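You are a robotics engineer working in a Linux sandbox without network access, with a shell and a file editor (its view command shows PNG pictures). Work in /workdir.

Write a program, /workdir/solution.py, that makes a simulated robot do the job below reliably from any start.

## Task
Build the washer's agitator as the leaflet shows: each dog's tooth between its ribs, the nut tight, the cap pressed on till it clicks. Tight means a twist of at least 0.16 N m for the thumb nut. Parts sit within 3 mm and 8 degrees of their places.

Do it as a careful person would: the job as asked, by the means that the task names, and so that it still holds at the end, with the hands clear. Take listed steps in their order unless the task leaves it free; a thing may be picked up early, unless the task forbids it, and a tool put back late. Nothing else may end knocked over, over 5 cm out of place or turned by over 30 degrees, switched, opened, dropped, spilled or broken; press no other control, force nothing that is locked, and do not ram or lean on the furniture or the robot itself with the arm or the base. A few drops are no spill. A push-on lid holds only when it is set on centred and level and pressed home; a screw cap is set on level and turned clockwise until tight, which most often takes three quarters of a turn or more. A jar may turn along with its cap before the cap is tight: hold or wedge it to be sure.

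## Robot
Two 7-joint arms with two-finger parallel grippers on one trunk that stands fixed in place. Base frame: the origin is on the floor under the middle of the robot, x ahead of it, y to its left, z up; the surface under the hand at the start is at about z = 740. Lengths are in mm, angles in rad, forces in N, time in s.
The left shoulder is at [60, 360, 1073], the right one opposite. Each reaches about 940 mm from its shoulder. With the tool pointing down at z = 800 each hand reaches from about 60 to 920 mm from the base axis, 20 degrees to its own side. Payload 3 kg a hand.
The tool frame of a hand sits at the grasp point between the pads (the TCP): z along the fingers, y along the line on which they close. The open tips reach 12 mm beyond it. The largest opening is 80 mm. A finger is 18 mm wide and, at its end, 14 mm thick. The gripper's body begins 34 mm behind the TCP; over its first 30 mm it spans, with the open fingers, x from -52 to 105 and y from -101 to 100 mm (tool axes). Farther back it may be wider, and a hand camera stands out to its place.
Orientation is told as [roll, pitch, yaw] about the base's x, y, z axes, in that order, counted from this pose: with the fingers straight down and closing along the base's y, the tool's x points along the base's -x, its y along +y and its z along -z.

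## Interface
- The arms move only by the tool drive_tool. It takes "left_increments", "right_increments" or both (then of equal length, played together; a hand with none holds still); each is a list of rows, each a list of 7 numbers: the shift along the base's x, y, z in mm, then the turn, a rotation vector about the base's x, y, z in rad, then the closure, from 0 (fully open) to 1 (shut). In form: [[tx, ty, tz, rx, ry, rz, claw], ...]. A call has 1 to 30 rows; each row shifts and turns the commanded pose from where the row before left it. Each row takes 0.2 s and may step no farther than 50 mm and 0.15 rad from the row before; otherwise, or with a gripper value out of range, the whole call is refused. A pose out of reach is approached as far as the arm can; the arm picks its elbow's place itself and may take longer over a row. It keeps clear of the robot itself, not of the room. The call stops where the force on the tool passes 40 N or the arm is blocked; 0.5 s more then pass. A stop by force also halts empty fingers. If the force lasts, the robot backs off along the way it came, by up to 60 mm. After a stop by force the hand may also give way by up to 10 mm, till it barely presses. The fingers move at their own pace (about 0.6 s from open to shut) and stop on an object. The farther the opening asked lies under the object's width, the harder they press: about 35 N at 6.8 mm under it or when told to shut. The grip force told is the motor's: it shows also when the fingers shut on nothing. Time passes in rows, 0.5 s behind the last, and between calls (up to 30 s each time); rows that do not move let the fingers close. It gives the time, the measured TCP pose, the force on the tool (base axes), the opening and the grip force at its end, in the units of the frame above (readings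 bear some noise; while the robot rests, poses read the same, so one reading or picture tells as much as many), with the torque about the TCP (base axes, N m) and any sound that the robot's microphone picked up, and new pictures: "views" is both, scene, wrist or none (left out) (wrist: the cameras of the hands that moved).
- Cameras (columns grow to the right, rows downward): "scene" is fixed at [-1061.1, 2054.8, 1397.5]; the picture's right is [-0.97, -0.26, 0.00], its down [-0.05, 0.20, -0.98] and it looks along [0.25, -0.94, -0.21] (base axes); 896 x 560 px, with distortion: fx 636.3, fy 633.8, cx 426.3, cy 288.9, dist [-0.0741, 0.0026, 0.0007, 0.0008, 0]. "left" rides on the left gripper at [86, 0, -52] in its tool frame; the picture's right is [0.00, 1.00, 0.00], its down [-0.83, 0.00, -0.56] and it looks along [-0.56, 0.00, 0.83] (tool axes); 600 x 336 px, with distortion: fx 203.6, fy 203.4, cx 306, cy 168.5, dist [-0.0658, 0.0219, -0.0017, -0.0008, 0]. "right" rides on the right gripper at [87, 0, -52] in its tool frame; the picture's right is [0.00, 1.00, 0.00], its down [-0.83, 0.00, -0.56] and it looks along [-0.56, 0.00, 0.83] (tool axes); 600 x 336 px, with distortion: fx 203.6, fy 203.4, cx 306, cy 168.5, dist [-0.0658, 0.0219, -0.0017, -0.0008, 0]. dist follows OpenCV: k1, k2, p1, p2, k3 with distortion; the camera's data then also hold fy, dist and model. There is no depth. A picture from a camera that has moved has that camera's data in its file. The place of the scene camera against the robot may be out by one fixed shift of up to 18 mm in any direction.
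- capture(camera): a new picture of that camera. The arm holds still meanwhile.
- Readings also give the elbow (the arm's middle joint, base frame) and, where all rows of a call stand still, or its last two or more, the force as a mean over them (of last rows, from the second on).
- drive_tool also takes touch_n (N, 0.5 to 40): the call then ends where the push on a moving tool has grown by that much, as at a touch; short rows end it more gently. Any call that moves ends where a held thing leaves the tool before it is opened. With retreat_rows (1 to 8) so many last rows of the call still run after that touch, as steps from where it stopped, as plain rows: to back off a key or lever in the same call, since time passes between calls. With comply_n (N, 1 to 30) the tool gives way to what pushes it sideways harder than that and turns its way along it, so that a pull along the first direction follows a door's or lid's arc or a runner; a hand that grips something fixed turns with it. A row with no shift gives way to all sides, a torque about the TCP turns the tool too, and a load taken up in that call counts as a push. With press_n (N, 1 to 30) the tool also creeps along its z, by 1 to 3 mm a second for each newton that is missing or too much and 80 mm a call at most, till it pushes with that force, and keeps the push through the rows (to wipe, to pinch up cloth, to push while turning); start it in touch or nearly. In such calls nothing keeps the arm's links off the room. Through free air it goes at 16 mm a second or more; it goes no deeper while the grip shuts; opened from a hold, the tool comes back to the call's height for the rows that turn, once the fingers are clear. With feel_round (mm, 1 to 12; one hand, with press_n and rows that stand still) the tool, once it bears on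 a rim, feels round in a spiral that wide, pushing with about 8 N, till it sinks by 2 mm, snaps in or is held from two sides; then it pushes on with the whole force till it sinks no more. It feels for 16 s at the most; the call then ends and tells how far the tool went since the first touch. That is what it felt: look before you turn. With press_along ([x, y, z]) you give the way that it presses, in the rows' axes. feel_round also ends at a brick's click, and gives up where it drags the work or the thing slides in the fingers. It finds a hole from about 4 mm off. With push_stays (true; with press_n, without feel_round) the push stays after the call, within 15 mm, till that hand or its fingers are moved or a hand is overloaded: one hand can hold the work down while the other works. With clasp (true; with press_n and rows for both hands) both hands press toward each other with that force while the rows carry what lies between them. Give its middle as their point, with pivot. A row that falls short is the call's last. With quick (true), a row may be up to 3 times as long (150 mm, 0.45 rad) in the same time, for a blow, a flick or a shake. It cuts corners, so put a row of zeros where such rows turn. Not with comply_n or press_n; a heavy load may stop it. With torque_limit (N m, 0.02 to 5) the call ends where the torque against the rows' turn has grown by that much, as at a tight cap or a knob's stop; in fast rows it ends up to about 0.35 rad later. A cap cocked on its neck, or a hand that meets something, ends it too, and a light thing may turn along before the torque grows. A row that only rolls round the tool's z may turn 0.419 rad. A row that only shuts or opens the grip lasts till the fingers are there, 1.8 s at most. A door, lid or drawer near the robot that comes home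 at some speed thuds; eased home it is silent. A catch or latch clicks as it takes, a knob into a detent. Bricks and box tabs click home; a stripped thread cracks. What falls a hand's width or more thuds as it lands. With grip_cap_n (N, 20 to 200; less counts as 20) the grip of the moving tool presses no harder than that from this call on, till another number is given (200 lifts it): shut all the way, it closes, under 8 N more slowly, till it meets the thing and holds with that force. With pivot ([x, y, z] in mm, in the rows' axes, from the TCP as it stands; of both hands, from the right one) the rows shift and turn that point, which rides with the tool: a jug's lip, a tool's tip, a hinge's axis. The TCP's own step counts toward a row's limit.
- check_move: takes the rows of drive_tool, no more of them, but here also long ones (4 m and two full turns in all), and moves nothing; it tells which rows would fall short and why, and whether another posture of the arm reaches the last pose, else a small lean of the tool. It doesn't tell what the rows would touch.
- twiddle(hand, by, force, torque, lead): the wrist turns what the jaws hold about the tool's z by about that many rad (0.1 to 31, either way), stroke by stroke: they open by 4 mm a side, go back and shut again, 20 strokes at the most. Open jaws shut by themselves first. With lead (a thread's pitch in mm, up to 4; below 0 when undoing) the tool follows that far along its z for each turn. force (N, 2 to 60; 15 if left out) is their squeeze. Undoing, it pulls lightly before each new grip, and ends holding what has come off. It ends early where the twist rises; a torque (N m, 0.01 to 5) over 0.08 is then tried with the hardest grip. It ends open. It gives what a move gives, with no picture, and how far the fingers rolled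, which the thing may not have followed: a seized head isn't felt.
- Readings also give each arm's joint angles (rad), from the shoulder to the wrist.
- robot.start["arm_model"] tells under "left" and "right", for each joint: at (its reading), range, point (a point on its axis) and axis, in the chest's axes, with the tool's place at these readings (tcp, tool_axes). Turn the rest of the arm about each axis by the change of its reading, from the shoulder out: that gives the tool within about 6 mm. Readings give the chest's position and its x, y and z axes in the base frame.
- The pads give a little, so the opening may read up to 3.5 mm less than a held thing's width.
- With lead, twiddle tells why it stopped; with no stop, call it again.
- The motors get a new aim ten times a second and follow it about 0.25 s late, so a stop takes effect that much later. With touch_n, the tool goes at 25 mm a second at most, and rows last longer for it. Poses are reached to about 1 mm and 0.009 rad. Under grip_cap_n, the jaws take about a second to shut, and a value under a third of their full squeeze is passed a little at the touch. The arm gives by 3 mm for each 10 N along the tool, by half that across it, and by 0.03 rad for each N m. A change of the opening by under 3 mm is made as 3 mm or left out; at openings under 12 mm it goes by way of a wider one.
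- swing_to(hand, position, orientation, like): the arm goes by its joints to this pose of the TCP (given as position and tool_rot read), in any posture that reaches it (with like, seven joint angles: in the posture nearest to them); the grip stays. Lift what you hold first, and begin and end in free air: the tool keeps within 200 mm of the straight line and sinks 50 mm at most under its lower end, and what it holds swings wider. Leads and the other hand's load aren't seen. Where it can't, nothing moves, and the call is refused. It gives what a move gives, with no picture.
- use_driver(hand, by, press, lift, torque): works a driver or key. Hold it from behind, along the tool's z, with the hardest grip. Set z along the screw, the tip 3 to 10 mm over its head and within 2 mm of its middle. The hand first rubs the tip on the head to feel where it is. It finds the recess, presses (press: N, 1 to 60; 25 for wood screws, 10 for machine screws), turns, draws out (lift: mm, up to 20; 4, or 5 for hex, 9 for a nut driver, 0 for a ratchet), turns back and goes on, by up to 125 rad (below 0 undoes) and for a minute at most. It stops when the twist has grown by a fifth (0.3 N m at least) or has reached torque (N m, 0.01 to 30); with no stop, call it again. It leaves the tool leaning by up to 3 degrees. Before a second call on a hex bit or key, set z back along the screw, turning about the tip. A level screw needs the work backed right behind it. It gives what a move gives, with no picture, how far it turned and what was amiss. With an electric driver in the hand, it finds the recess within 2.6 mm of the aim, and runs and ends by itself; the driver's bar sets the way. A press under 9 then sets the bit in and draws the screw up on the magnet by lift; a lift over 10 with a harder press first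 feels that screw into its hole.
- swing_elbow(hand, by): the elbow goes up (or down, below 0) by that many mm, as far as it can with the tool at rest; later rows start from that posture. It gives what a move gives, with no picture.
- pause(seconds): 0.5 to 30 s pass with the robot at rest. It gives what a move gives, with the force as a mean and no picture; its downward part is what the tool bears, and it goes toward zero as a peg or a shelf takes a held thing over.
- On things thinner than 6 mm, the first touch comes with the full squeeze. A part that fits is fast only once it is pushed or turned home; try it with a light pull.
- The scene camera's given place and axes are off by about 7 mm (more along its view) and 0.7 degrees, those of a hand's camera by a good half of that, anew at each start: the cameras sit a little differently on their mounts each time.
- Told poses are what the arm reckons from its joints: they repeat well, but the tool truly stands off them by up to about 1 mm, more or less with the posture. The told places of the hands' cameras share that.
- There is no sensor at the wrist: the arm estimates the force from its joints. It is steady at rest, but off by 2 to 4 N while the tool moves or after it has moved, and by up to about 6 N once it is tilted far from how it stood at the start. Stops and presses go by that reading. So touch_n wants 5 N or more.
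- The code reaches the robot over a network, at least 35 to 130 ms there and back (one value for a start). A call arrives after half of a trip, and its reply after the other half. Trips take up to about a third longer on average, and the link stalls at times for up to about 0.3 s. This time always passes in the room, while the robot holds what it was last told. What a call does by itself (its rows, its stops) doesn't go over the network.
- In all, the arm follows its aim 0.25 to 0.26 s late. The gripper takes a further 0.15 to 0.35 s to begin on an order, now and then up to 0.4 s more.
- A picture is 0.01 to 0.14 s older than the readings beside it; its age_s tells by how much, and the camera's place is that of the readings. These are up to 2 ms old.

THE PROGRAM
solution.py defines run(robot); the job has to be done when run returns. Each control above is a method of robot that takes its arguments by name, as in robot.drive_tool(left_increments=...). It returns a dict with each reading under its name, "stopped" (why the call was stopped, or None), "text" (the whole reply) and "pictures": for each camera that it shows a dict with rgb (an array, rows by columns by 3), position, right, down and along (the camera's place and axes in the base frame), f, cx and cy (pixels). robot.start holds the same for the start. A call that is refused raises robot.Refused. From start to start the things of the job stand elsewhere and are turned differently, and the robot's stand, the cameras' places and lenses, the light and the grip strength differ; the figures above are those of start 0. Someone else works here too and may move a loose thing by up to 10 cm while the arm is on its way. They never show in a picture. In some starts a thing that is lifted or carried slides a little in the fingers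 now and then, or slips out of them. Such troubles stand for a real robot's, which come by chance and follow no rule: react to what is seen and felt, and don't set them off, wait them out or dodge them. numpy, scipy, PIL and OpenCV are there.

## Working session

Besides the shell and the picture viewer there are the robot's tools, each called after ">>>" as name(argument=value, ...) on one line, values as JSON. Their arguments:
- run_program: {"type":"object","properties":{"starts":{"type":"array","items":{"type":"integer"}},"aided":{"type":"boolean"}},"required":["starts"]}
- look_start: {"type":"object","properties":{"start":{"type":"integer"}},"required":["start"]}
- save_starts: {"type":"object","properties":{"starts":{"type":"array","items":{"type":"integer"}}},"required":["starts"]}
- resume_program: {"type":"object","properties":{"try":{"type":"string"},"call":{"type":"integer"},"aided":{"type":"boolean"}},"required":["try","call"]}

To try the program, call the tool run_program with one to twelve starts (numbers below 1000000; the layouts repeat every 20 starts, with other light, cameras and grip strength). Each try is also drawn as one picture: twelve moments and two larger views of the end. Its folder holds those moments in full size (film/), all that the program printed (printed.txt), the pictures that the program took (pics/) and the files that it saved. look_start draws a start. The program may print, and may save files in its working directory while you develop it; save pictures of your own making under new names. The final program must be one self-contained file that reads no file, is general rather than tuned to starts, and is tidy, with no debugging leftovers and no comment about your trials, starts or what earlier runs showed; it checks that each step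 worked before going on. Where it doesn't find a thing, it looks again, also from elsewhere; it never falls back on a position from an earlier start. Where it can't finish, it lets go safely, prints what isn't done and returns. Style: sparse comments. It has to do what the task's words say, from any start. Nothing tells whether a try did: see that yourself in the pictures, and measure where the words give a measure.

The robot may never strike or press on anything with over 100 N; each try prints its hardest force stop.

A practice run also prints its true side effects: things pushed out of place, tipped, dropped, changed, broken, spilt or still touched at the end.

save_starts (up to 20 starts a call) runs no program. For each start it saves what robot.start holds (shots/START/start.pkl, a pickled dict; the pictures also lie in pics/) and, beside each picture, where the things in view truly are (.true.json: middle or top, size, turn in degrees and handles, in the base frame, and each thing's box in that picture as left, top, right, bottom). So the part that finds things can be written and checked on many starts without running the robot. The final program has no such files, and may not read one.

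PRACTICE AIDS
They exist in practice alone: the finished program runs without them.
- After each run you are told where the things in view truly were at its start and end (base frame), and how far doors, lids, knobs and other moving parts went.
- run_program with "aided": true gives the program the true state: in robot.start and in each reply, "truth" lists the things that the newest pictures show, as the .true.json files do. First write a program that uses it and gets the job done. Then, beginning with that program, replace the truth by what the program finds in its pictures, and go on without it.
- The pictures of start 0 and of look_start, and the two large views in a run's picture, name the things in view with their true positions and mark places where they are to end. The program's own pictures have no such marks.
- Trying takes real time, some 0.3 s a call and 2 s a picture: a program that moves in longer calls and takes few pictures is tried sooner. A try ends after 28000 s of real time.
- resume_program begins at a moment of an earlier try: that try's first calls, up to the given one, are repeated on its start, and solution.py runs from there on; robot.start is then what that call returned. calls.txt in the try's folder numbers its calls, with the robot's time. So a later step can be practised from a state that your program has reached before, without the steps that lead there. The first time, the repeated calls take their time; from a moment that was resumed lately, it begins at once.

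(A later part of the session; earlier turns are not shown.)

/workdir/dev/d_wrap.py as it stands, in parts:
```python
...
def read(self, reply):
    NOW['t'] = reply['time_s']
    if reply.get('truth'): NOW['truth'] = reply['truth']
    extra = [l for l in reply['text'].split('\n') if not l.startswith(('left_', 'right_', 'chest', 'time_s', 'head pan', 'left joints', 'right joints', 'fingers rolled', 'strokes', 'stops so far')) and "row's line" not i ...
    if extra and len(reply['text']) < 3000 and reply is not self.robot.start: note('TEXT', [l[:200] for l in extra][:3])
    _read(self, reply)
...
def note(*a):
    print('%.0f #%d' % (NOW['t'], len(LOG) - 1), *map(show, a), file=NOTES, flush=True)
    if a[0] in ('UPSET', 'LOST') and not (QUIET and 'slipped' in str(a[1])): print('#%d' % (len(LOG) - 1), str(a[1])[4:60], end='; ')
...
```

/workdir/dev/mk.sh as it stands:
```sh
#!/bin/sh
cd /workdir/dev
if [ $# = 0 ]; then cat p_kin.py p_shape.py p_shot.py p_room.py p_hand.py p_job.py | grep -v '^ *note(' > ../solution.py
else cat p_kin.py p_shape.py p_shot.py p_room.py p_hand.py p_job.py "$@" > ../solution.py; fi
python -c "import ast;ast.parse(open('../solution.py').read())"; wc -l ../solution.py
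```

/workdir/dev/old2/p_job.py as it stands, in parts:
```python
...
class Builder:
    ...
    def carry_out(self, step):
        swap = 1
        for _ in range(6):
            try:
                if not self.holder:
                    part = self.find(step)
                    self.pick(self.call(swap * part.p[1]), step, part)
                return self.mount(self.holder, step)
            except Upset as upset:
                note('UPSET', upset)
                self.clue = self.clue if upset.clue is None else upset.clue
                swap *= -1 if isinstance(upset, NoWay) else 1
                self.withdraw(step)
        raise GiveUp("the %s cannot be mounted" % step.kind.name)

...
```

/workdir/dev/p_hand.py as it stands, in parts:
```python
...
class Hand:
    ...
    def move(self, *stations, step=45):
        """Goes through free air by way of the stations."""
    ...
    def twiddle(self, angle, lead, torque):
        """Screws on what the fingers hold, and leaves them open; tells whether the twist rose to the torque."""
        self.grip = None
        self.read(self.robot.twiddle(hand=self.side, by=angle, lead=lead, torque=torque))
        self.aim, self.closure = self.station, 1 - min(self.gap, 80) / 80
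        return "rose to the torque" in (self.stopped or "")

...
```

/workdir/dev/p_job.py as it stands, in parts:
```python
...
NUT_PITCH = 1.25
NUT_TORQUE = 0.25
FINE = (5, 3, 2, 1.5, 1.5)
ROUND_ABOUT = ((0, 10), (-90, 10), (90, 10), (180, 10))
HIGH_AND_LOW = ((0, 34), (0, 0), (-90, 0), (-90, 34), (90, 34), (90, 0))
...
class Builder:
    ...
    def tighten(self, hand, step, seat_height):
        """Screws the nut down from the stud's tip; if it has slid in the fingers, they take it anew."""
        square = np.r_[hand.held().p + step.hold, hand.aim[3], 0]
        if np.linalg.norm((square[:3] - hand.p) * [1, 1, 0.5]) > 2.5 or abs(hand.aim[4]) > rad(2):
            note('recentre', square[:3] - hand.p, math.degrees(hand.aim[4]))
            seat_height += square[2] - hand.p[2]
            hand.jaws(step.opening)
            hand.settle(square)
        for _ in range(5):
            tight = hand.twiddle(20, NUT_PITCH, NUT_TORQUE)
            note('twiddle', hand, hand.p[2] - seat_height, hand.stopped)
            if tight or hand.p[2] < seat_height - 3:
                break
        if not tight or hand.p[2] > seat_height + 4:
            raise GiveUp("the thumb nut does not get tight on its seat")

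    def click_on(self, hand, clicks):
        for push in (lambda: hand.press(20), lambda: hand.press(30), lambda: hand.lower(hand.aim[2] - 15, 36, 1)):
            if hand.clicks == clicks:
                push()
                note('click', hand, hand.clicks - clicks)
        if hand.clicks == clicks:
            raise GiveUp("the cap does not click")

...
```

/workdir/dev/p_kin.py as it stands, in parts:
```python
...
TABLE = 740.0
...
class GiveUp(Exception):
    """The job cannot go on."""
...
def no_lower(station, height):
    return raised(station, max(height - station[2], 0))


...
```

View /workdir/runs/038_start124/film.png

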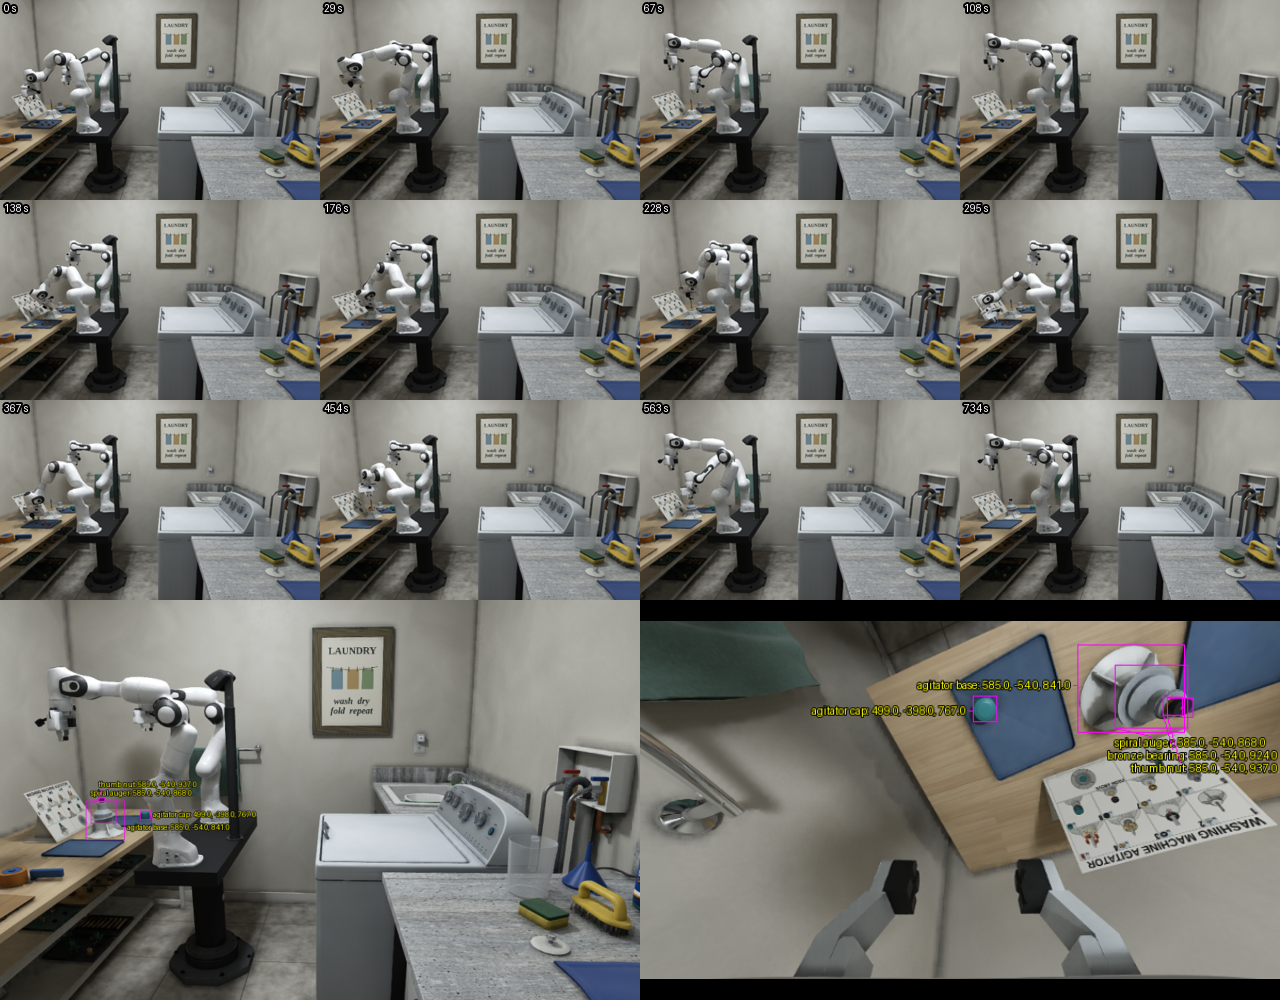

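```bash
cd /workdir; cp solution.py dev/final_v1.py; cat > solution.py <<'E'
def run(robot):
    s = robot.start
    print(s["text"][:900])
    for k in range(4):
        r = robot.twiddle(hand="right", by=20, lead=1.25, torque=0.25)
        print(k, r["stopped"], r["right_position"], r["right_finger_gap"], r["right_wrist_force"])
        print(r["text"][:700])
        if r["stopped"] and "rose" in r["stopped"]:
            break
E
grep -l twiddle runs/038_*/calls.txt | while read f; do echo $f; grep -B1 twiddle $f | tr '\n' ';'; echo; done; for f in runs/03[67]_*/calls.txt; do echo $f $(grep -B1 twiddle $f | tr '\n' ';'); done
```

```text
runs/038_start120/calls.txt
269 439.2 s drive_tool;270 507.9 s twiddle;271 574.3 s twiddle;272 601.7 s twiddle;
runs/038_start121/calls.txt
293 455.1 s drive_tool;294 521.2 s twiddle;295 585.9 s twiddle;296 611.6 s twiddle;
runs/038_start122/calls.txt
270 434.0 s drive_tool;271 502.3 s twiddle;272 565.2 s twiddle;273 590.3 s twiddle;
runs/038_start123/calls.txt
271 444.7 s drive_tool;272 511.5 s twiddle;273 577.0 s twiddle;274 603.0 s twiddle;
runs/038_start124/calls.txt
374 599.1 s drive_tool;375 661.5 s twiddle;376 724.8 s twiddle;
runs/038_start125/calls.txt
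349 575.7 s drive_tool;350 642.8 s twiddle;351 707.8 s twiddle;352 733.3 s twiddle;
runs/038_start126/calls.txt
329 542.5 s drive_tool;330 609.5 s twiddle;331 671.9 s twiddle;332 697.6 s twiddle;
runs/038_start127/calls.txt
264 415.1 s drive_tool;265 481.6 s twiddle;266 546.4 s twiddle;267 572.6 s twiddle;
runs/038_start128/calls.txt
267 413.4 s drive_tool;268 478.6 s twiddle;269 541.4 s twiddle;270 567.1 s twiddle;
runs/038_start129/calls.txt
459 820.5 s drive_tool;460 884.5 s twiddle;461 945.7 s twiddle;462 970.8 s twiddle;
runs/036_start110/calls.txt 444 790.7 s drive_tool;445 857.6 s twiddle;446 922.4 s twiddle;447 949.0 s twiddle;
runs/036_start111/calls.txt 317 527.8 s drive_tool;318 593.8 s twiddle;319 661.2 s twiddle;320 700.6 s twiddle;
runs/036_start112/calls.txt 275 455.0 s drive_tool;276 522.4 s twiddle;277 587.0 s twiddle;278 613.5 s twiddle;
runs/036_start113/calls.txt 269 429.9 s drive_tool;270 497.2 s twiddle;271 563.1 s twiddle;272 589.6 s twiddle;
runs/036_start114/calls.txt 271 445.2 s drive_tool;272 512.9 s twiddle;273 578.8 s twiddle;274 605.1 s twiddle;
runs/036_start115/calls.txt
runs/036_start116/calls.txt 268 425.0 s drive_tool;269 492.3 s twiddle;270 556.9 s twiddle;271 592.2 s twiddle;
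runs/036_start117/calls.txt 290 457.6 s drive_tool;291 521.4 s twiddle;292 582.3 s twiddle;293 607.3 s twiddle;
runs/036_start118/calls.txt 269 431.8 s drive_tool;270 497.7 s twiddle;271 561.8 s twiddle;272 588.0 s twiddle;
runs/036_start119/calls.txt 262 418.2 s drive_tool;263 484.3 s twiddle;264 547.3 s twiddle;265 572.8 s twiddle;
runs/037_start108/calls.txt
```

>>> resume_program(try="038_start124", call=374)

```text
start 124: the program ran to its end; ended at 762 s after 3 calls; force stops 0; side effects: none; picture: runs/039_start124/film.png
truly, at the start (base frame, mm): agitator base middle [585.0, -54.0, 841.0], turned -3.0 degrees; thrust ring middle [635.0, 156.0, 748.0], turned -89.0 degrees; ratchet cam middle [624.0, 261.0, 753.0], turned -89.0 degrees; ratchet dog middle [460.0, 246.0, 753.0], turned -79.0 degrees; ratchet dog middle [461.0, 168.0, 753.0], turned -104.0 degrees; ratchet dog middle [530.0, 245.0, 753.0], turned -97.0 degrees; ratchet dog middle [531.0, 172.0, 753.0], turned -69.0 degrees; spiral auger middle [619.0, -314.0, 796.0], turned -83.0 degrees; bronze bearing middle [476.0, -257.0, 748.0], turned -83.0 degrees; thumb nut middle [459.0, -327.0, 751.0], turned -83.0 degrees; agitator cap middle [499.0, -398.0, 767.0], turned -83.0 degrees; blue ratchet tray middle [550.0, 216.0, 746.0], turned -89.0 degrees; blue auger tray middle [560.0, -322.0, 746.0], turned -83.0 degrees; agitator leaflet middle [859.0, -76.0, 873.0], turned -88.0 degrees
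truly, at the end (base frame, mm): agitator base middle [585.0, -54.0, 841.0], turned -3.0 degrees; thrust ring middle [585.0, -54.0, 823.0], turned -92.0 degrees; ratchet cam middle [585.0, -54.0, 837.0], turned -93.0 degrees; ratchet dog middle [610.0, -72.0, 843.0], turned -47.0 degrees; ratchet dog middle [567.0, -79.0, 843.0], turned -138.0 degrees; spiral auger middle [585.0, -54.0, 868.0], turned -85.0 degrees; bronze bearing middle [585.0, -54.0, 924.0], turned -172.0 degrees; thumb nut middle [585.0, -54.0, 936.0], turned -81.0 degrees; agitator cap middle [499.0, -398.0, 767.0], turned -83.0 degrees; agitator leaflet middle [859.0, -76.0, 873.0], turned -88.0 degrees; blue auger tray middle [560.0, -322.0, 746.0], turned -83.0 degrees; blue ratchet tray middle [550.0, 216.0, 746.0], turned -89.0 degrees
elbow: [239.0, -312.1, 1342.0]
right joints allow a turn about the tool's z of: [0.873, -5.411]
chest position: [-0.1, 0.0, 1073.0]
chest axes: [[1.0, 0.0, 0.0], [0.0, 1.0, 0.0], [0.0, 0.0, 1.0]]
0 None [585.0, -54.3, 943.1] 46.8 [-0.3, 0.3, 0.0]
time_s: 661.5
left_position: [449.1, 429.4, 1299.8]
left_tool_rot: [0.002, 0.0, -2.979]
left_wrist_force: [-0.6, 1.4, 1.9]
left_mean force: [-0.58, 1.44, 1.91]
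left_ft_torque: [-0.23, -0.17, 0.1]
left_finger_gap: 32.2
left_grip_force: 0.1
left_joint angles: [0.007, -0.473, -0.131, 1.953, -0.059, 1.656, -3.094]
left_elbow: [-10.9, 371.0, 1391.8]
right_position: [585.0, -54.3, 943.1]
right_tool_rot: [0.004, 0.003, -1.091]
right_wrist_force: [-0.3, 0.3, 0.0]
right_mean force: [-0.35, 0.28, -0.07]
right_ft_torque: [-0.18, 0.0, 0.3]
right_finger_gap: 46.8
right_grip_force: 0.1
right_joint angles: [0.419, 0.325, 0.113, 1.984, -0.044, 0.831, 1.648]
right_elbow: [219.0, -279.0, 1346.2]
chest positio
1 None [585.0, -54.9, 940.4] 45.6 [-0.7, 1.6, -0.7]
time_s: 724.8
left_position: [449.1, 429.4, 1299.8]
left_tool_rot: [0.002, 0.0, -2.979]
left_wrist_force: [-1.6, 0.0, 1.1]
left_mean force: [-1.61, 0.06, 1.05]
left_ft_torque: [-0.07, -0.39, 0.1]
left_finger_gap: 32.2
left_grip_force: 0.0
left_joint angles: [0.009, -0.473, -0.133, 1.953, -0.059, 1.656, -3.093]
left_elbow: [-10.9, 371.0, 1391.8]
right_position: [585.0, -54.9, 940.4]
right_tool_rot: [0.0, 0.002, -1.273]
right_wrist_force: [-0.7, 1.6, -0.7]
right_mean force: [-0.84, 1.67, -0.79]
right_ft_torque: [-0.11, 0.06, 0.19]
right_finger_gap: 45.6
right_grip_force: 0.0
right_joint angles: [0.52, 0.328, 0.007, 1.983, -0.002, 0.831, 1.799]
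right_elbow: [216.1, -269.9, 1345.2]
chest positio
2 the twist at the wrist rose to the torque asked for [584.4, -54.5, 940.7] 45.6 [0.0, 0.9, -0.9]
time_s: 761.6
left_position: [449.1, 429.4, 1299.8]
left_tool_rot: [0.002, 0.0, -2.979]
left_wrist_force: [-1.2, 0.3, 2.3]
left_mean force: [-1.15, 0.35, 2.32]
left_ft_torque: [-0.17, -0.28, 0.08]
left_finger_gap: 32.2
left_grip_force: 0.1
left_joint angles: [0.009, -0.473, -0.133, 1.953, -0.059, 1.656, -3.093]
left_elbow: [-11.0, 371.8, 1391.8]
right_position: [584.4, -54.5, 940.7]
right_tool_rot: [0.0, -0.009, 0.434]
right_wrist_force: [0.0, 0.9, -0.9]
right_mean force: [0.1, 1.05, -0.88]
right_ft_torque: [-0.1, 0.02, 0.27]
right_finger_gap: 45.6
right_grip_force: 0.0
right_joint angles: [0.314, 0.332, 0.225, 1.99, -0.101, 0.822, 0.161]
right_elbow: [225.1, -287.0, 1346.1]
chest position:
```

```bash
cd /workdir; cp dev/final_v1.py solution.py; head -8 runs/039_start124/printed.txt; grep -n "note(" dev/p_job.py dev/p_hand.py | cut -c1-200; cat dev/d_wrap.py; ls runs/036_start112; grep -n -i -B12 -A3 "twiddle" runs/036_start112/*.txt | grep -v calls.txt | cut -c1-220 | head -50
```

```text
time_s: 599.1
left_position: [449.1, 429.3, 1299.8]
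left_tool_rot: [0.002, 0.0, -2.979]
left_wrist_force: [-1.4, 1.3, 1.2]
left_ft_torque: [-0.18, -0.22, -0.07]
left_finger_gap: 32.2
left_grip_force: 0.0
left_joint angles: [0.007, -0.473, -0.131, 1.953, -0.059, 1.656, -3.094]
dev/p_job.py:118:                note('no view', at, azimuth, tilt)
dev/p_job.py:151:            note('examine', spot, part, part and part.R[2])
dev/p_job.py:170:            note('hunt', at, self)
dev/p_job.py:196:        note('inhand', hand, level, shot.match(level), hand.held().local(level.p), 'tipped', tipped, shot.match(tipped) - shot.match(level), math.degrees(turn_of(tipped.R @ level.R.T)
dev/p_job.py:239:        note('pick only')
dev/p_job.py:255:        note('pregrasp', hand, part)
dev/p_job.py:309:        note('grasps', len(options))
dev/p_job.py:315:        note('rescue', np.array(station[:3]), np.degrees(station[3:]), width, chosen[6], options[0, 6])
dev/p_job.py:320:        note('down', hand, hand.p[2] - station[2])
dev/p_job.py:351:        note('put_down', hand, math.degrees(tilt), hand.p[2] - chosen[1, 2])
dev/p_job.py:364:        note('aim', hand, part_of(self.sight([shot], step, hand.held()), step.host), (descent[0] - hand.station)[:2], math.degrees(descent[0, 3] - hand.aim[3]))
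dev/p_job.py:393:            note('push', hand, hand.p[2] - stop)
dev/p_job.py:403:            note('recentre', square[:3] - hand.p, math.degrees(hand.aim[4]))
dev/p_job.py:409:            note('twiddle', hand, hand.p[2] - seat_height, hand.stopped)
dev/p_job.py:419:                note('click', hand, hand.clicks - clicks)
dev/p_job.py:455:        note('check', part, part_of(assembly, step.host), due.local(part.p), math.degrees(step.twist(part, due)), math.degrees(math.acos(part.R[2, 2])), np.mean(clearest), shown, sits
dev/p_job.py:528:                note('UPSET', upset)
dev/p_job.py:536:            note('surveyed', self)


# ---- development wrapper
import pickle, time, traceback
np.set_printoptions(precision=1, suppress=True, linewidth=200)
NOTES = open('notes.txt', 'w')
QUIET = False
LOG, NOW = [], {'truth': [], 't': 0, 'calls': 0}
_read, _look, _swing, _run = Hand.read, Hand.look, Hand.swing, run
KINDS = (TRAY, LEAFLET, *LOOSE)
KN = {k.name.split()[-1]: k for k in KINDS}
PERIOD = dict(base=QUARTER, cam=QUARTER, tray=math.pi, dog=2 * math.pi, leaflet=2 * math.pi)
def tthing(t):
    k = t['name'].split()[-1]; yaw = rad(t['yaw']); p = np.array(t['centre'][:2] + [t['foot_top_z'][0]], float)
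    if k == 'dog': yaw += QUARTER; p -= 6 * heading(yaw)
    if k == 'tray': yaw += QUARTER
    if k == 'leaflet': yaw += QUARTER; p -= 95 * heading(yaw)
    return Thing(KN[k], p, spin(yaw))
def error(t):
    k = t.kind.name.split()[-1]
    c = [tthing(a) for a in NOW['truth'] if a['name'].split()[-1] == k]
    if not c: return ''
    b = min(c, key=lambda b: np.linalg.norm(b.p - t.p))
    raw = [a for a in NOW['truth'] if a['name'].split()[-1] == k][c.index(b)]
    return 'TILT%d ' % raw['tilt'] + 'mid' + str(t.world(t.shape.middle) - raw['centre']) if raw['tilt'] else 'err' + str(np.r_[t.p - b.p, np.degrees(wrap(t.yaw - b.yaw, PERIOD[k])) if k in PERIOD else 0])
def read(self, reply):
    NOW['t'] = reply['time_s']
    if reply.get('truth'): NOW['truth'] = reply['truth']
    extra = [l for l in reply['text'].split('\n') if not l.startswith(('left_', 'right_', 'chest', 'time_s', 'head pan', 'left joints', 'right joints', 'fingers rolled', 'strokes', 'stops so far')) and "row's line" not in l and 'twist at the wrist' not in l and l]
    if extra and len(reply['text']) < 3000 and reply is not self.robot.start: note('TEXT', [l[:200] for l in extra][:3])
    _read(self, reply)
def look(self):
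    shot = _look(self)
    LOG.append(dict(self.pictures[self.side], side=self.side, tcp=self.p, R=self.R, gap=self.gap, truth=NOW['truth'], q=self.joints, t=NOW['t'],
                    mount=self.camera.mount.copy(), wood=self.camera.wood, grip=self.grip and (self.grip.kind.name, self.grip.p, self.grip.R),
                    room=[[(p.kind.name, p.p, p.R) for p in t.parts] for t in NOW['b'].room.things]))
    return shot
def swing(self, *a):
    _swing(self, *a); note('swing', self.side, 'held' if self.grip else '')
_init = Builder.__init__
def init(self, robot):
    NOW['b'] = self; _init(self, robot)
Hand.read, Hand.look, Hand.swing, Builder.__init__ = read, look, swing, init
def show(a):
    if isinstance(a, Hand): return '%s%s az%.0f g%.1f' % (a.side[0], a.p, math.degrees(a.station[3]), a.gap)
    if isinstance(a, Thing): return '%s %s' % (a.kind.name.split()[-1], error(a))
    if isinstance(a, Builder): return ' '.join('%s%s' % (t.kind.name.split()[-1][:4], t.p[:2].round()) for t in a.room.things)
    if isinstance(a, float): return '%.2f' % a
    return str(a)
def note(*a):
    print('%.0f #%d' % (NOW['t'], len(LOG) - 1), *map(show, a), file=NOTES, flush=True)
    if a[0] in ('UPSET', 'LOST') and not (QUIET and 'slipped' in str(a[1])): print('#%d' % (len(LOG) - 1), str(a[1])[4:60], end='; ')
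def run(robot):
    t = time.process_time()
    try: _run(robot)
    except Exception: print(traceback.format_exc()[-400:])
    print('cpu %.0f' % (time.process_time() - t))
    pickle.dump(LOG, open('log.pkl', 'wb'))
calls.txt
film
film.png
log.pkl
notes.txt
pics
printed.txt
solution.py
--
runs/036_start112/notes.txt-39-372 #50 aim r[ 474.     3.9 1061.2] az78 g53.9 base  [-0.8 -2.3] 1.83
runs/036_start112/notes.txt-40-387 #50 push r[461.6 -66.8 914.6] az80 g53.9 -0.01
runs/036_start112/notes.txt-41-392 #52 check auger  base  [ 0.5 -0.4  0.3] 0.00 0.19 0.68 [True, True] True
runs/036_start112/notes.txt-42-408 #54 pregrasp r[ 384.7 -324.1  779.6] az90 g47.9 bearing 
runs/036_start112/notes.txt-43-418 #55 inhand r[461.1 -65.6 975.8] az78 g30.4 bearing  0.68 [0.6 0.3 0.6] tipped bearing  0.04 -0.95 False
runs/036_start112/notes.txt-44-418 #55 aim r[461.1 -65.6 975.8] az78 g30.4 base  [ 0.3 -1.3] 0.11
runs/036_start112/notes.txt-45-423 #55 push r[461.4 -66.7 933.7] az78 g30.4 -0.87
runs/036_start112/notes.txt-46-428 #57 check bearing  base  [-0.7  0.3 -0.4] 0.00 1.04 0.88 [True, True] True
runs/036_start112/notes.txt-47-442 #59 pregrasp r[ 365.9 -393.9  780.6] az150 g45.5 nut 
runs/036_start112/notes.txt-48-451 #60 inhand r[461.1 -66.8 976.4] az139 g30.1 nut  0.68 [-0.   0.2  1.6] tipped nut  0.07 1.24 False
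runs/036_start112/notes.txt-49-451 #60 aim r[461.1 -66.8 976.4] az139 g30.1 base  [0.6 0.1] -0.31
runs/036_start112/notes.txt-50-455 #60 push r[461.3 -67.  950.7] az138 g30.1 -0.15
runs/036_start112/notes.txt:51:522 #60 twiddle r[461.1 -67.4 946. ] az297 g47.2 3.55 None
runs/036_start112/notes.txt:52:587 #60 twiddle r[460.9 -66.9 942.6] az297 g46.5 0.15 None
runs/036_start112/notes.txt:53:614 #60 twiddle r[460.5 -67.1 941.7] az369 g45.8 -0.75 the twist at the wrist rose to the torque asked for
runs/036_start112/notes.txt-54-631 #63 pregrasp r[ 402.8 -465.8  798.7] az300 g75.6 cap 
runs/036_start112/notes.txt-55-640 #64 inhand r[461.2 -66.9 994.8] az318 g56.3 cap  0.70 [0.1 0.2 1.7] tipped cap  0.02 -5.00 False
runs/036_start112/notes.txt-56-640 #64 aim r[461.2 -66.9 994.8] az318 g56.3 base  [0.2 0.7] 0.55
```

```bash
cd /workdir; grep -h "right_position\|right_wrist_force\|right_mean" runs/039_start124/printed.txt | head -4; for f in runs/0[0-3]*_start*/notes.txt; do if grep -q twiddle $f; then echo $(echo $f | cut -d/ -f2) $(grep "inhand.* nut" $f | tail -1 | sed 's/.*nut .*\(\[[^]]*\]\) tipped.*/\1/') $(grep -B1 " twiddle" $f | grep -v '^--' | sed -E 's/.*(push|twiddle|recentre) [rl]?\[ *[-0-9.]+ +[-0-9.]+ +([-0-9.]+) *\]( az[-0-9]+ g[0-9.]+)? *([-0-9.]*).*/\2(\4)/'); fi; done | tail -70
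```

```text
right_position: [585.4, -53.8, 946.4]
right_wrist_force: [0.5, -0.4, 0.5]
right_position: [585.0, -54.3, 943.1]
right_wrist_force: [-0.3, 0.3, 0.0]
022_start6 403 #75 inhand r[601.9 46.2 975.1] az157 g30.4 nut err[ 0.5 -1. 0.5 0. ] 0.66 [-0. 0.3 -0. ] loose nut err[ 1. -1.2 0.8 0. ] 0.68 0.97 409 #76 touch r[602.3 45.9 950.8] az157 g30.4 -0.34 [-1.1 -0.3 0.5] True 946.7() 944.4() 943.9()
022_start7 399 #76 inhand r[433.2 6.3 975.9] az156 g29.9 nut err[-0.6 0.5 1.6 0. ] 0.71 [ 0.9 0.4 -0.3] loose nut err[ 0.4 -0.1 2.4 0. ] 0.71 1.66 471 #78 TEXT ['head pan, tilt: [-0.019, 0.909]'] 946.8() 536 #78 TEXT ['head pan, tilt: [-0.019, 0.909]'] 942.9() 562 #78 TEXT ['head pan, tilt: [-0.019, 0.909]'] 942.3()
025_start1 [ 0.5 -0.1 -0.4] 950.5(-0.69) 947.2(4.41) 944.3(1.51) 944.2(1.41)
025_start2 [ 1. 0.1 -0.7] 949.6(-1.15) 945.3(2.95) 942.3(-0.05) 942.1(-0.25)
025_start3 [ 0.6 -0.1 -0.8] 951.(-1.02) 947.1(3.48) 944.3(0.68) 943.4(-0.22)
025_start5 [ 0.6 0.2 -0.6] 951.(-0.05) 947.1(4.45) 943.7(1.05) 943.2(0.55)
025_start7 [ 0.1 0.6 -0.5] 950.9(-0.37) 946.2(3.33) 944.1(1.23) 943.6(0.73)
025_start9 [ 0.4 0.3 -0.3] 951.(-0.51) 946.5(3.39) 942.9(-0.21) 942.9(-0.21)
027_start12 [-1.3 -0.5 1.9] 951.6(0.46) 948.(5.26) 944.8(2.06) 944.1(1.36)
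029_start24 [0.2 0.2 0.5] 950.5(-1.43) 946.5(2.97) 944.6(1.07) 943.4(-0.13)
029_start26 [-0.7 1. 2.4] 950.8(0.48) 946.3(4.38) 942.7(0.78) 942.1(0.18)
029_start30 [-0.8 -0.4 1.5] 950.2(-0.51) 945.9(3.59) 942.2(-0.11) 941.8(-0.51)
029_start31 [-0.4 0.5 1.6] 951.1(-0.21) 947.7(4.79) 945.3(2.39) 943.9(0.99)
029_start33 [-1.5 0.6 2.6] 950.1(0.74) 947.1(6.14) 943.(2.04) 941.8(0.84)
029_start35 [-0.8 0.6 1.6] 949.6(-1.02) 946.4(4.18) 943.4(1.18) 942.3(0.08)
029_start36 [ 0.9 -0.2 1.3] 950.3(-0.54) 946.9(4.46) 943.3(0.86) 942.1(-0.34)
030_start20 [-0.5 0.6 1.6] 951.(0.05) 945.8(3.25) 942.8(0.25) 942.3(-0.25)
030_start32 [-0.6 0.7 2.4] 950.1(0.35) 946.2(4.85) 942.1(0.75) 941.3(-0.05)
030_start34 [-0.2 0.4 1.5] 949.7(-0.21) 945.6(4.09) 942.(0.49) 941.5(-0.01)
030_start37 [-0.5 0.1 1.1] 950.3(-1.14) 946.9(3.86) 943.4(0.36) 943.5(0.46)
030_start38 [ 0.4 -0. 1.7] 950.(-0.08) 945.8(4.12) 944.2(2.52) 943.7(2.02)
030_start39 [-0.3 0.6 1.7] 951.1(-0.14) 946.7(3.86) 944.9(2.06) 944.4(1.56)
030_start41 [0.4 0.7 1.3] 950.6(-0.34) 946.3(3.76) 942.6(0.06) 941.7(-0.84)
030_start42 [0.3 0.5 1.6] 950.2(-0.04) 945.7(3.86) 941.4(-0.44) 940.5(-1.34)
030_start43 [-0.5 0.7 1.8] 950.6(0.25) 946.3(4.35) 943.7(1.75) 943.9(1.95)
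030_start45 [-0.1 0.3 0.7] 950.2(-0.85) 946.3(3.65) 942.5(-0.15) 941.3(-1.35)
031_start1 [ 0.1 -0.3 1.2] 950.9(-0.82) 948.(4.68) 944.4(1.08) 943.6(0.28)
031_start13 [0.2 0.2 1.2] 950.4(-0.39) 946.3(3.91) 943.5(1.11) 943.(0.61)
031_start2 [-1.1 0.7 1.2] 949.8(-0.42) 946.8(4.98) 943.8(1.98) 943.3(1.48)
031_start3 [0.4 0.6 1. ] 950.4(-1.10) 946.7(3.60) 944.2(1.10) 942.7(-0.40)
031_start5 [0.2 0.2 1.3] 950.8(-0.17) 947.2(4.63) 944.1(1.53) 944.5(1.93)
032_start10 [-4.7 -0.2 0.6] 0.1(5.01) 947.8(3.81) 944.5(0.51) 943.4(-0.59)
032_start6 [-0. -0.4 -1.2] 1.4(-5.99) 949.1(5.10) 945.5(1.50) 945.1(1.10)
032_start7 [-1.3 -0. -0. ] 1.9(-4.87) 950.(6.01) 946.2(2.21) 945.7(1.71)
032_start9 [-1.2 -1. 2.6] 0.5(8.12) 947.5(3.50) 943.9(-0.10) 942.6(-1.40)
033_start1 [-0.4 -0.4 1.1] 951.(-0.85) 947.6(4.15) 943.9(0.45) 942.8(-0.65)
033_start18 [-0.2 0.3 0.6] 951.1(-1.41) 946.8(2.69) 943.6(-0.51) 942.8(-1.31)
033_start2 [-0. 0. 1.1] 951.1(-0.19) 948.8(5.91) 945.9(3.01) 944.9(2.01)
033_start3 [-0.6 0.5 -1.7] 953.2(-0.68) 949.8(4.32) 946.7(1.22) 945.3(-0.18)
034_start11 [-0.2 0.1 1. ] 951.(-0.61) 947.4(4.19) 943.5(0.29) 943.(-0.21)
034_start15 [ 0.1 -0.2 1.4] 950.4(-0.40) 946.9(4.50) 943.3(0.90) 942.9(0.50)
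034_start22 [-0.3 -0. -0. ] 952.1(-0.33) 946.9(2.87) 945.(0.97) 944.6(0.57)
034_start6 [-0.5 -0.2 1.5] 951.(-0.18) 948.3(5.52) 946.2(3.42) 945.8(3.02)
035_start100 [-0.4 0.4 1.3] 951.3(-0.40) 947.6(4.30) 943.9(0.60) 943.5(0.20)
035_start101 [ 0.1 -0.2 0.4] 951.(-1.20) 947.5(3.70) 944.4(0.60) 943.9(0.10)
035_start102 [-0.3 0.4 0.8] 950.6(-1.39) 946.7(3.11) 943.4(-0.19) 943.2(-0.39)
035_start103 [-0.8 0.1 1.6] 950.4(-0.27) 947.2(4.93) 944.1(1.83) 943.8(1.53)
035_start104 [0.2 0.4 0.9] 950.5(-0.95) 947.6(4.55) 944.2(1.15) 943.5(0.45)
035_start105 [0.4 0.3 1.1] 951.3(-0.58) 947.7(4.22) 944.7(1.22) 944.(0.52)
035_start106 [-0.1 -0.1 1.2] 951.2(-0.39) 947.4(4.21) 944.6(1.41) 944.5(1.31)
035_start107 [-0.5 0. 1.5] 950.3(-0.50) 946.1(3.70) 942.8(0.40) 942.(-0.40)
035_start108 [-0.6 0.5 0.9] 950.5(-0.73) 947.2(4.37) 943.8(0.97) 943.(0.17)
035_start109 [0.1 0.3 1.1] 950.(-0.49) 946.1(4.01) 943.4(1.31) 941.7(-0.39)
036_start110 [-0.5 0.5 0.5] 950.1(-1.72) 945.9(2.48) 942.(-1.42) 941.3(-2.12)
036_start111 [-0.4 0.5 0.9] 950.(-0.87) 946.9(4.43) 943.2(0.73) 941.7(-0.77)
036_start112 [-0. 0.2 1.6] 950.7(-0.15) 946.(3.55) 942.6(0.15) 941.7(-0.75)
036_start113 [-0.4 -0.3 1.6] 950.5(-0.06) 946.4(4.24) 944.2(2.04) 943.7(1.54)
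036_start114 [0.1 0.5 0.7] 948.6(-0.68) 944.5(3.62) 941.2(0.32) 941.(0.12)
036_start116 [-1.9 -0.4 1.6] 950.5(0.12) 946.7(4.72) 943.7(1.72) 942.7(0.72)
036_start117 [ 0.2 0. -0.2] 950.9(-1.99) 946.8(2.31) 943.4(-1.09) 942.7(-1.79)
036_start118 [-0.2 0.5 0.3] 950.8(-1.10) 947.2(3.70) 943.1(-0.40) 942.6(-0.90)
036_start119 [0.1 0.7 0.8] 950.6(-1.34) 947.1(3.56) 944.1(0.56) 943.5(-0.04)
```

```bash
cd /workdir/dev; export OMP_NUM_THREADS=1 OPENBLAS_NUM_THREADS=1; mkdir -p old5; cp p_*.py old5/
python - <<'E'
s=open('p_job.py').read()
i=s.index("        for _ in range(5):\n            tight = hand.twiddle"); j=s.index("    def click_on")
print(s[i:j])
new='''        for _ in range(6):
            tight = hand.twiddle(20, NUT_PITCH, NUT_TORQUE)
            note('twiddle', hand, hand.p[2] - seat_height, hand.stopped)
            if tight:
                break
            if hand.p[2] < ABOVE_BEARING - 1:
                seat_height += ABOVE_BEARING - hand.p[2]
                hand.move(no_lower(hand.aim, ABOVE_BEARING))
        if not tight or hand.p[2] > seat_height + 5:
            raise GiveUp("the thumb nut does not get tight on its seat")

'''
s=s[:i]+new+s[j:]
s=s.replace("NUT_TORQUE = 0.25\n","NUT_TORQUE = 0.25\nABOVE_BEARING = TABLE + 204.5\n")
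old='''"""Screws the nut down from the stud's tip; if it has slid in the fingers, they take it anew."""'''
assert old in s
s=s.replace(old,'''"""Screws the nut down, with the fingers kept off the bearing; if it has slid in them, they take it anew."""''')
old="                note('UPSET', upset)\n"
assert old in s
s=s.replace(old, old+'''                print("Trying again: %s." % upset)\n''')
open('p_job.py','w').write(s)
E
./mk.sh d_wrap.py; grep -n -A14 "def assemble" p_job.py | tail -3; sed -n '/def assemble/,/def build/p' p_job.py
```

```text
        for _ in range(5):
            tight = hand.twiddle(20, NUT_PITCH, NUT_TORQUE)
            note('twiddle', hand, hand.p[2] - seat_height, hand.stopped)
            if tight or hand.p[2] < seat_height - 3:
                break
        if not tight or hand.p[2] > seat_height + 4:
            raise GiveUp("the thumb nut does not get tight on its seat")


1582 ../solution.py
529-                    side = 1
530-                trouble = None
531-            except Upset as upset:
    def assemble(self):
        attempts, trouble, side = collections.Counter(), None, 1
        while self.undone():
            step = self.undone()[0]
            attempts[step] += 1
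            if attempts[step] > 16 + 4 * len(step.seats):
                raise GiveUp(trouble or "the %s does not stay upright" % step.kind.name)
            try:
                if trouble:
                    self.recover(step)
                else:
                    self.advance(step, side)
                    side = 1
                trouble = None
            except Upset as upset:
                note('UPSET', upset)
                print("Trying again: %s." % upset)
                trouble, self.clue = upset, self.clue if upset.clue is None else upset.clue
                side = -side if isinstance(upset, NoWay) else 1

    def build(self):
```

>>> run_program(starts=[124,125,126,129], aided=false)

```text
start 124: the program ran to its end; ended at 598 s after 305 calls; force stops 0; side effects: none; picture: runs/040_start124/film.png
truly, at the start (base frame, mm): agitator base middle [585.0, -54.0, 841.0], turned -3.0 degrees; thrust ring middle [635.0, 156.0, 748.0], turned -89.0 degrees; ratchet cam middle [624.0, 261.0, 753.0], turned -89.0 degrees; ratchet dog middle [460.0, 246.0, 753.0], turned -79.0 degrees; ratchet dog middle [461.0, 168.0, 753.0], turned -104.0 degrees; ratchet dog middle [530.0, 245.0, 753.0], turned -97.0 degrees; ratchet dog middle [531.0, 172.0, 753.0], turned -69.0 degrees; spiral auger middle [619.0, -314.0, 796.0], turned -83.0 degrees; bronze bearing middle [476.0, -257.0, 748.0], turned -83.0 degrees; thumb nut middle [459.0, -327.0, 751.0], turned -83.0 degrees; agitator cap middle [499.0, -398.0, 767.0], turned -83.0 degrees; blue ratchet tray middle [550.0, 216.0, 746.0], turned -89.0 degrees; blue auger tray middle [560.0, -322.0, 746.0], turned -83.0 degrees; agitator leaflet middle [859.0, -76.0, 873.0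], turned -88.0 degrees
truly, at the end (base frame, mm): agitator base middle [585.0, -54.0, 841.0], turned -3.0 degrees; ratchet cam middle [585.0, -54.0, 837.0], turned -93.0 degrees; ratchet dog middle [560.0, -35.0, 843.0], turned 131.0 degrees; ratchet dog middle [567.0, -79.0, 843.0], turned -139.0 degrees; ratchet dog middle [609.0, -72.0, 843.0], turned -46.0 degrees; ratchet dog middle [603.0, -30.0, 843.0], turned 42.0 degrees; spiral auger middle [585.0, -55.0, 868.0], turned -85.0 degrees; bronze bearing middle [585.0, -55.0, 924.0], turned -85.0 degrees; thumb nut middle [585.0, -54.0, 936.0], turned -85.0 degrees; agitator cap middle [585.0, -55.0, 935.0], turned -85.0 degrees
cpu 53

start 125: the program ran to its end; ended at 616 s after 298 calls; force stops 0; side effects: none; picture: runs/040_start125/film.png
truly, at the start (base frame, mm): agitator base middle [494.0, -22.0, 841.0], turned -19.0 degrees; thrust ring middle [603.0, 256.0, 748.0], turned -81.0 degrees; ratchet cam middle [577.0, 359.0, 753.0], turned -81.0 degrees; ratchet dog middle [417.0, 319.0, 753.0], turned -71.0 degrees; ratchet dog middle [429.0, 243.0, 753.0], turned -96.0 degrees; ratchet dog middle [486.0, 328.0, 753.0], turned -89.0 degrees; ratchet dog middle [497.0, 257.0, 753.0], turned -61.0 degrees; spiral auger middle [580.0, -310.0, 796.0], turned -90.0 degrees; bronze bearing middle [445.0, -234.0, 748.0], turned -90.0 degrees; thumb nut middle [420.0, -301.0, 751.0], turned -90.0 degrees; agitator cap middle [449.0, -377.0, 767.0], turned -90.0 degrees; blue ratchet tray middle [510.0, 303.0, 746.0], turned -81.0 degrees; agitator leaflet middle [824.0, -56.0, 873.0], turned -91.0 degrees; blue auger tray middle [520.0, -309.0, 746.0], turned -90.0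 degrees
truly, at the end (base frame, mm): agitator base middle [494.0, -22.0, 841.0], turned -19.0 degrees; ratchet cam middle [494.0, -22.0, 837.0], turned -110.0 degrees; ratchet dog middle [469.0, -40.0, 843.0], turned -155.0 degrees; ratchet dog middle [476.0, 3.0, 843.0], turned 115.0 degrees; ratchet dog middle [512.0, -46.0, 843.0], turned -63.0 degrees; ratchet dog middle [518.0, -4.0, 843.0], turned 27.0 degrees; spiral auger middle [494.0, -21.0, 868.0], turned -80.0 degrees; bronze bearing middle [494.0, -21.0, 924.0], turned -80.0 degrees; agitator cap middle [494.0, -21.0, 935.0], turned -80.0 degrees
cpu 51

start 126: the program ran to its end; ended at 643 s after 313 calls; force stops 0; side effects: none; picture: runs/040_start126/film.png
truly, at the start (base frame, mm): agitator base middle [602.0, 47.0, 841.0], turned 97.0 degrees; thrust ring middle [628.0, 305.0, 748.0], turned -90.0 degrees; ratchet cam middle [618.0, 410.0, 753.0], turned -90.0 degrees; ratchet dog middle [454.0, 396.0, 753.0], turned -80.0 degrees; ratchet dog middle [454.0, 318.0, 753.0], turned -105.0 degrees; ratchet dog middle [524.0, 394.0, 753.0], turned -98.0 degrees; ratchet dog middle [524.0, 322.0, 753.0], turned -70.0 degrees; spiral auger middle [637.0, -222.0, 796.0], turned -91.0 degrees; bronze bearing middle [504.0, -144.0, 748.0], turned -91.0 degrees; thumb nut middle [477.0, -210.0, 751.0], turned -91.0 degrees; agitator cap middle [506.0, -287.0, 767.0], turned -91.0 degrees; blue ratchet tray middle [543.0, 365.0, 746.0], turned -90.0 degrees; blue auger tray middle [577.0, -220.0, 746.0], turned -91.0 degrees; agitator leaflet middle [893.0, 70.0, 873.0], turned -82.0 degrees
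truly, at the end (base frame, mm): agitator base middle [602.0, 47.0, 841.0], turned 97.0 degrees; ratchet cam middle [602.0, 47.0, 837.0], turned -83.0 degrees; ratchet dog middle [574.0, 61.0, 843.0], turned 143.0 degrees; ratchet dog middle [588.0, 20.0, 843.0], turned -127.0 degrees; ratchet dog middle [629.0, 34.0, 843.0], turned -32.0 degrees; ratchet dog middle [615.0, 75.0, 843.0], turned 53.0 degrees; spiral auger middle [602.0, 47.0, 868.0], turned -84.0 degrees; bronze bearing middle [602.0, 47.0, 924.0], turned -84.0 degrees; thumb nut middle [602.0, 47.0, 936.0], turned -77.0 degrees; agitator cap middle [602.0, 47.0, 935.0], turned -84.0 degrees
cpu 53

start 129: the program ran to its end; ended at 783 s after 387 calls; force stops 0; side effects: none; picture: runs/040_start129/film.png
truly, at the start (base frame, mm): agitator base middle [470.0, -101.0, 841.0], turned -14.0 degrees; thrust ring middle [635.0, 173.0, 748.0], turned -87.0 degrees; ratchet cam middle [620.0, 278.0, 753.0], turned -87.0 degrees; ratchet dog middle [456.0, 255.0, 753.0], turned -77.0 degrees; ratchet dog middle [460.0, 178.0, 753.0], turned -102.0 degrees; ratchet dog middle [526.0, 257.0, 753.0], turned -95.0 degrees; ratchet dog middle [530.0, 185.0, 753.0], turned -67.0 degrees; spiral auger middle [633.0, -400.0, 796.0], turned -93.0 degrees; bronze bearing middle [502.0, -318.0, 748.0], turned -93.0 degrees; thumb nut middle [474.0, -383.0, 751.0], turned -93.0 degrees; agitator cap middle [500.0, -461.0, 767.0], turned -93.0 degrees; blue ratchet tray middle [547.0, 229.0, 746.0], turned -87.0 degrees; blue auger tray middle [573.0, -396.0, 746.0], turned -93.0 degrees; agitator leaflet middle [871.0, -12.0, 873.0], turned -104.0 degrees
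truly, at the end (base frame, mm): agitator base middle [470.0, -101.0, 841.0], turned -14.0 degrees; ratchet cam middle [470.0, -101.0, 837.0], turned -103.0 degrees; ratchet dog middle [490.0, -123.0, 843.0], turned -56.0 degrees; ratchet dog middle [449.0, -79.0, 843.0], turned 122.0 degrees; ratchet dog middle [448.0, -122.0, 843.0], turned -148.0 degrees; ratchet dog middle [492.0, -80.0, 843.0], turned 32.0 degrees; spiral auger middle [470.0, -101.0, 868.0], turned -109.0 degrees; agitator cap middle [470.0, -101.0, 935.0], turned -107.0 degrees
#20 grip on the cam is not right; Trying again: the grip on the cam is not right.
#70 thumb nut does not sit right in the fingers; Trying again: the thumb nut does not sit right in the fingers.
cpu 80
```

```bash
cd /workdir; cut -c1-230 runs/040_start129/notes.txt | grep -v "check dog\|aim l\|push l" | head -80; grep -h "twiddle\|push r" runs/040_start12[456]/notes.txt | cut -c1-150
```

```text
72 #13 surveyed tray[547. 231.] tray[ 574. -397.] base[ 469. -100.] cam[620. 281.] cap[ 500. -461.] ring[635. 176.] bear[ 502. -317.] dog[450. 255.] dog[520. 261.] dog[524. 186.] leaf[779.  13.] auge[ 634. -399.] nut[ 474. -383.] 
97 #15 pregrasp l[635.4 176.7 782.1] az60 g66.1 ring 
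106 #16 inhand l[470.4 -99.2 978.2] az46 g46.8 ring  0.90 [-0.3  1.3  0.8] tipped ring  0.00 -0.27 False
121 #18 check ring  base  [ 0.1 -0.2  0.2] 0.00 0.62 0.81 [True, True] True
134 #20 pregrasp l[618.9 275.6 788.6] az-87 g47.9 cam 
138 #20 UPSET the grip on the cam is not right
169 #24 hunt [619. 278. 740.] tray[547. 230.] tray[ 574. -397.] base[ 469. -101.] cap[ 500. -461.] bear[ 502. -317.] dog[449. 255.] dog[519. 259.] dog[523. 183.] leaf[779.  13.] auge[ 634. -399.] nut[ 474. -383.] dog[453. 180.]
195 #28 examine [649.6 220.6 744. ] cam  [0. 0. 1.]
222 #30 pregrasp l[648.4 222.9 787.9] az-178 g47.9 cam 
230 #31 inhand l[399.3 -83.5 984.1] az-194 g28.8 cam  0.85 [0.3 0.3 1.7] tipped cam  0.00 -0.01 False
249 #33 check cam  base  [-0.4  0.1  1.3] -0.16 0.96 0.80 [True, True] True
260 #35 pregrasp l[455.2 257.9 788.4] az-77 g40.9 dog 
268 #36 inhand l[ 488.8 -121.3  983.4] az-59 g24.4 dog  0.80 [-0.1  0.5  2.3] tipped dog  0.01 0.75 False
297 #41 pregrasp l[526.2 259.9 787.7] az-95 g42.3 dog 
305 #42 inhand l[ 448.6 -118.9  984.1] az-149 g24.4 dog  0.77 [-0.5 -0.5  2.3] tipped dog  0.05 1.85 False
333 #47 pregrasp l[528.6 187.1 788.6] az-67 g42.3 dog 
341 #48 inhand l[491.3 -82.8 984.1] az28 g24.4 dog  0.74 [1.4 0.8 2. ] tipped dog  0.01 0.76 False
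369 #53 pregrasp l[460.  180.6 788. ] az-102 g42.3 dog 
379 #54 inhand l[449.6 -80.  984.3] az-239 g24.4 dog  0.79 [ 0.8 -0.9  2. ] tipped dog  0.03 1.12 False
416 #59 pregrasp r[ 633.2 -399.1  866. ] az-0 g72.0 auger 
424 #60 inhand r[ 536.4 -115.7 1061.8] az-14 g54.3 auger  0.70 [-0.1  1.1  0.6] tipped auger  -0.00 -0.01 False
424 #60 aim r[ 536.4 -115.7 1061.8] az-14 g54.3 base  [ 1.  -2.4] 0.05
438 #60 push r[ 470.2 -100.8  915.3] az-14 g54.3 -0.77
444 #62 check auger  base  [0.6 0.3 0.9] 0.00 0.05 0.78 [True, True] True
455 #64 pregrasp r[ 501.9 -317.4  779.3] az60 g48.2 bearing 
462 #65 inhand r[469.1 -99.4 975.9] az46 g31.1 bearing  0.74 [0.7 0.5 1. ] tipped bearing  0.02 -0.82 False
462 #65 aim r[469.1 -99.4 975.9] az46 g31.1 base  [ 1.  -1.6] -0.11
470 #65 push r[ 470.  -100.6  933.8] az46 g31.1 -0.78
476 #67 check bearing  base  [ 0.2 -0.   0.2] 0.00 1.62 0.74 [True, True] True
489 #69 pregrasp r[ 474.6 -382.1  780.2] az-30 g45.9 nut 
496 #70 inhand r[469.4 -99.2 975.6] az-44 g29.4 nut  0.18 [ 0.5 -0.1 -1.3] tipped nut  0.06 8.46 False
496 #70 UPSET the thumb nut does not sit right in the fingers
509 #72 put_down r[ 599.4 -380.   767.4] az0 g29.4 0.00 10.05
528 #75 hunt [ 600. -380.  740.] tray[547. 230.] tray[ 574. -397.] base[469. -98.] cap[ 499. -460.] leaf[779.  13.]
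549 #79 examine [ 600.1 -379.9  755.5] nut  [ 0. -0.  1.]
566 #81 pregrasp r[ 599.7 -380.   780.3] az97 g46.2 nut 
574 #82 inhand r[468.4 -97.6 975.9] az106 g29.7 nut  0.73 [-0.5 -0.   1.1] tipped nut  0.04 1.31 False
574 #82 aim r[468.4 -97.6 975.9] az106 g29.7 base  [ 1.8 -2.6] 0.08
578 #82 push r[ 469.5 -100.2  950.2] az106 g29.7 -0.68
642 #82 twiddle r[ 469.8 -100.9  945.7] az-64 g45.6 3.22 None
703 #82 twiddle r[ 469.8 -101.5  941.6] az-64 g45.6 -0.88 None
737 #82 twiddle r[ 469.9 -100.8  943.4] az106 g45.6 -1.98 the twist at the wrist rose to the torque asked for
755 #85 pregrasp r[ 499.4 -460.2  798.3] az120 g75.6 cap 
763 #86 inhand r[469.9 -97.5 994.4] az106 g55.7 cap  0.84 [0.2 0.3 1.8] tipped cap  0.06 -1.59 False
763 #86 aim r[469.9 -97.5 994.4] az106 g55.7 base  [ 0.7 -3. ] 0.39
772 #86 push r[ 470.9 -100.3  945.5] az106 g55.7 0.25
774 #86 TEXT ['heard: snap']
774 #86 click r[ 470.6 -100.9  944.4] az106 g55.7 1
344 #50 push r[585.2 -55.  914.6] az87 g53.8 -0.92
370 #55 push r[584.4 -55.6 933.2] az87 g30.8 -2.00
404 #60 push r[584.6 -54.5 951.3] az147 g30.0 -0.77
470 #60 twiddle r[584.6 -54.5 947.4] az287 g46.5 3.73 None
534 #60 twiddle r[584.5 -54.1 944.8] az286 g45.6 1.13 None
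559 #60 twiddle r[584.3 -54.5 944.4] az380 g45.6 0.73 the twist at the wrist rose to the torque asked for
586 #64 push r[585.8 -54.4 946.1] az387 g56.3 0.14
356 #50 push r[494.3 -22.4 914.6] az101 g54.3 -1.00
386 #55 push r[494.4 -22.1 933.4] az101 g30.8 -1.19
419 #60 push r[495.1 -22.4 951. ] az161 g30.2 -0.85
487 #60 twiddle r[493.8 -21.3 947. ] az301 g47.3 3.55 None
551 #60 twiddle r[494.1 -22.2 944.1] az300 g47.3 0.65 None
578 #60 twiddle r[494.2 -21.9 943.8] az385 g46.5 0.35 the twist at the wrist rose to the torque asked for
605 #64 push r[494.4 -21.7 945. ] az400 g56.0 -0.31
374 #50 push r[602.2  46.6 915.1] az97 g54.4 -0.14
406 #55 push r[602.2  46.5 932.6] az97 g31.3 -0.67
435 #60 push r[602.4  46.2 951.1] az157 g30.2 -0.27
502 #60 twiddle r[602.3  46.2 947.2] az276 g47.5 4.23 None
566 #60 twiddle r[601.9  46.5 944.8] az296 g47.5 1.83 None
599 #60 twiddle r[601.7  46.4 944.8] az399 g47.2 1.83 the twist at the wrist rose to the torque asked for
630 #64 push r[601.3  47.1 945.2] az397 g55.8 -0.20
```

```bash
cd /workdir/dev; export OMP_NUM_THREADS=1 OPENBLAS_NUM_THREADS=1; ./mk.sh; cd ..; awk 'length>120' solution.py; grep -n -i "note\|truth\|open(\|pickle\|imwrite" solution.py; grep -n "print(" solution.py; cp solution.py dev/final_v2.py
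```

```text
1506 ../solution.py
1483:                print("Trying again: %s." % upset)
1493:            print("Stopped: %s. Not done: %s." % (reason, ", ".join(step.kind.name for step in self.undone())))
1502:                print("On clearing the hands: %s." % reason)
```

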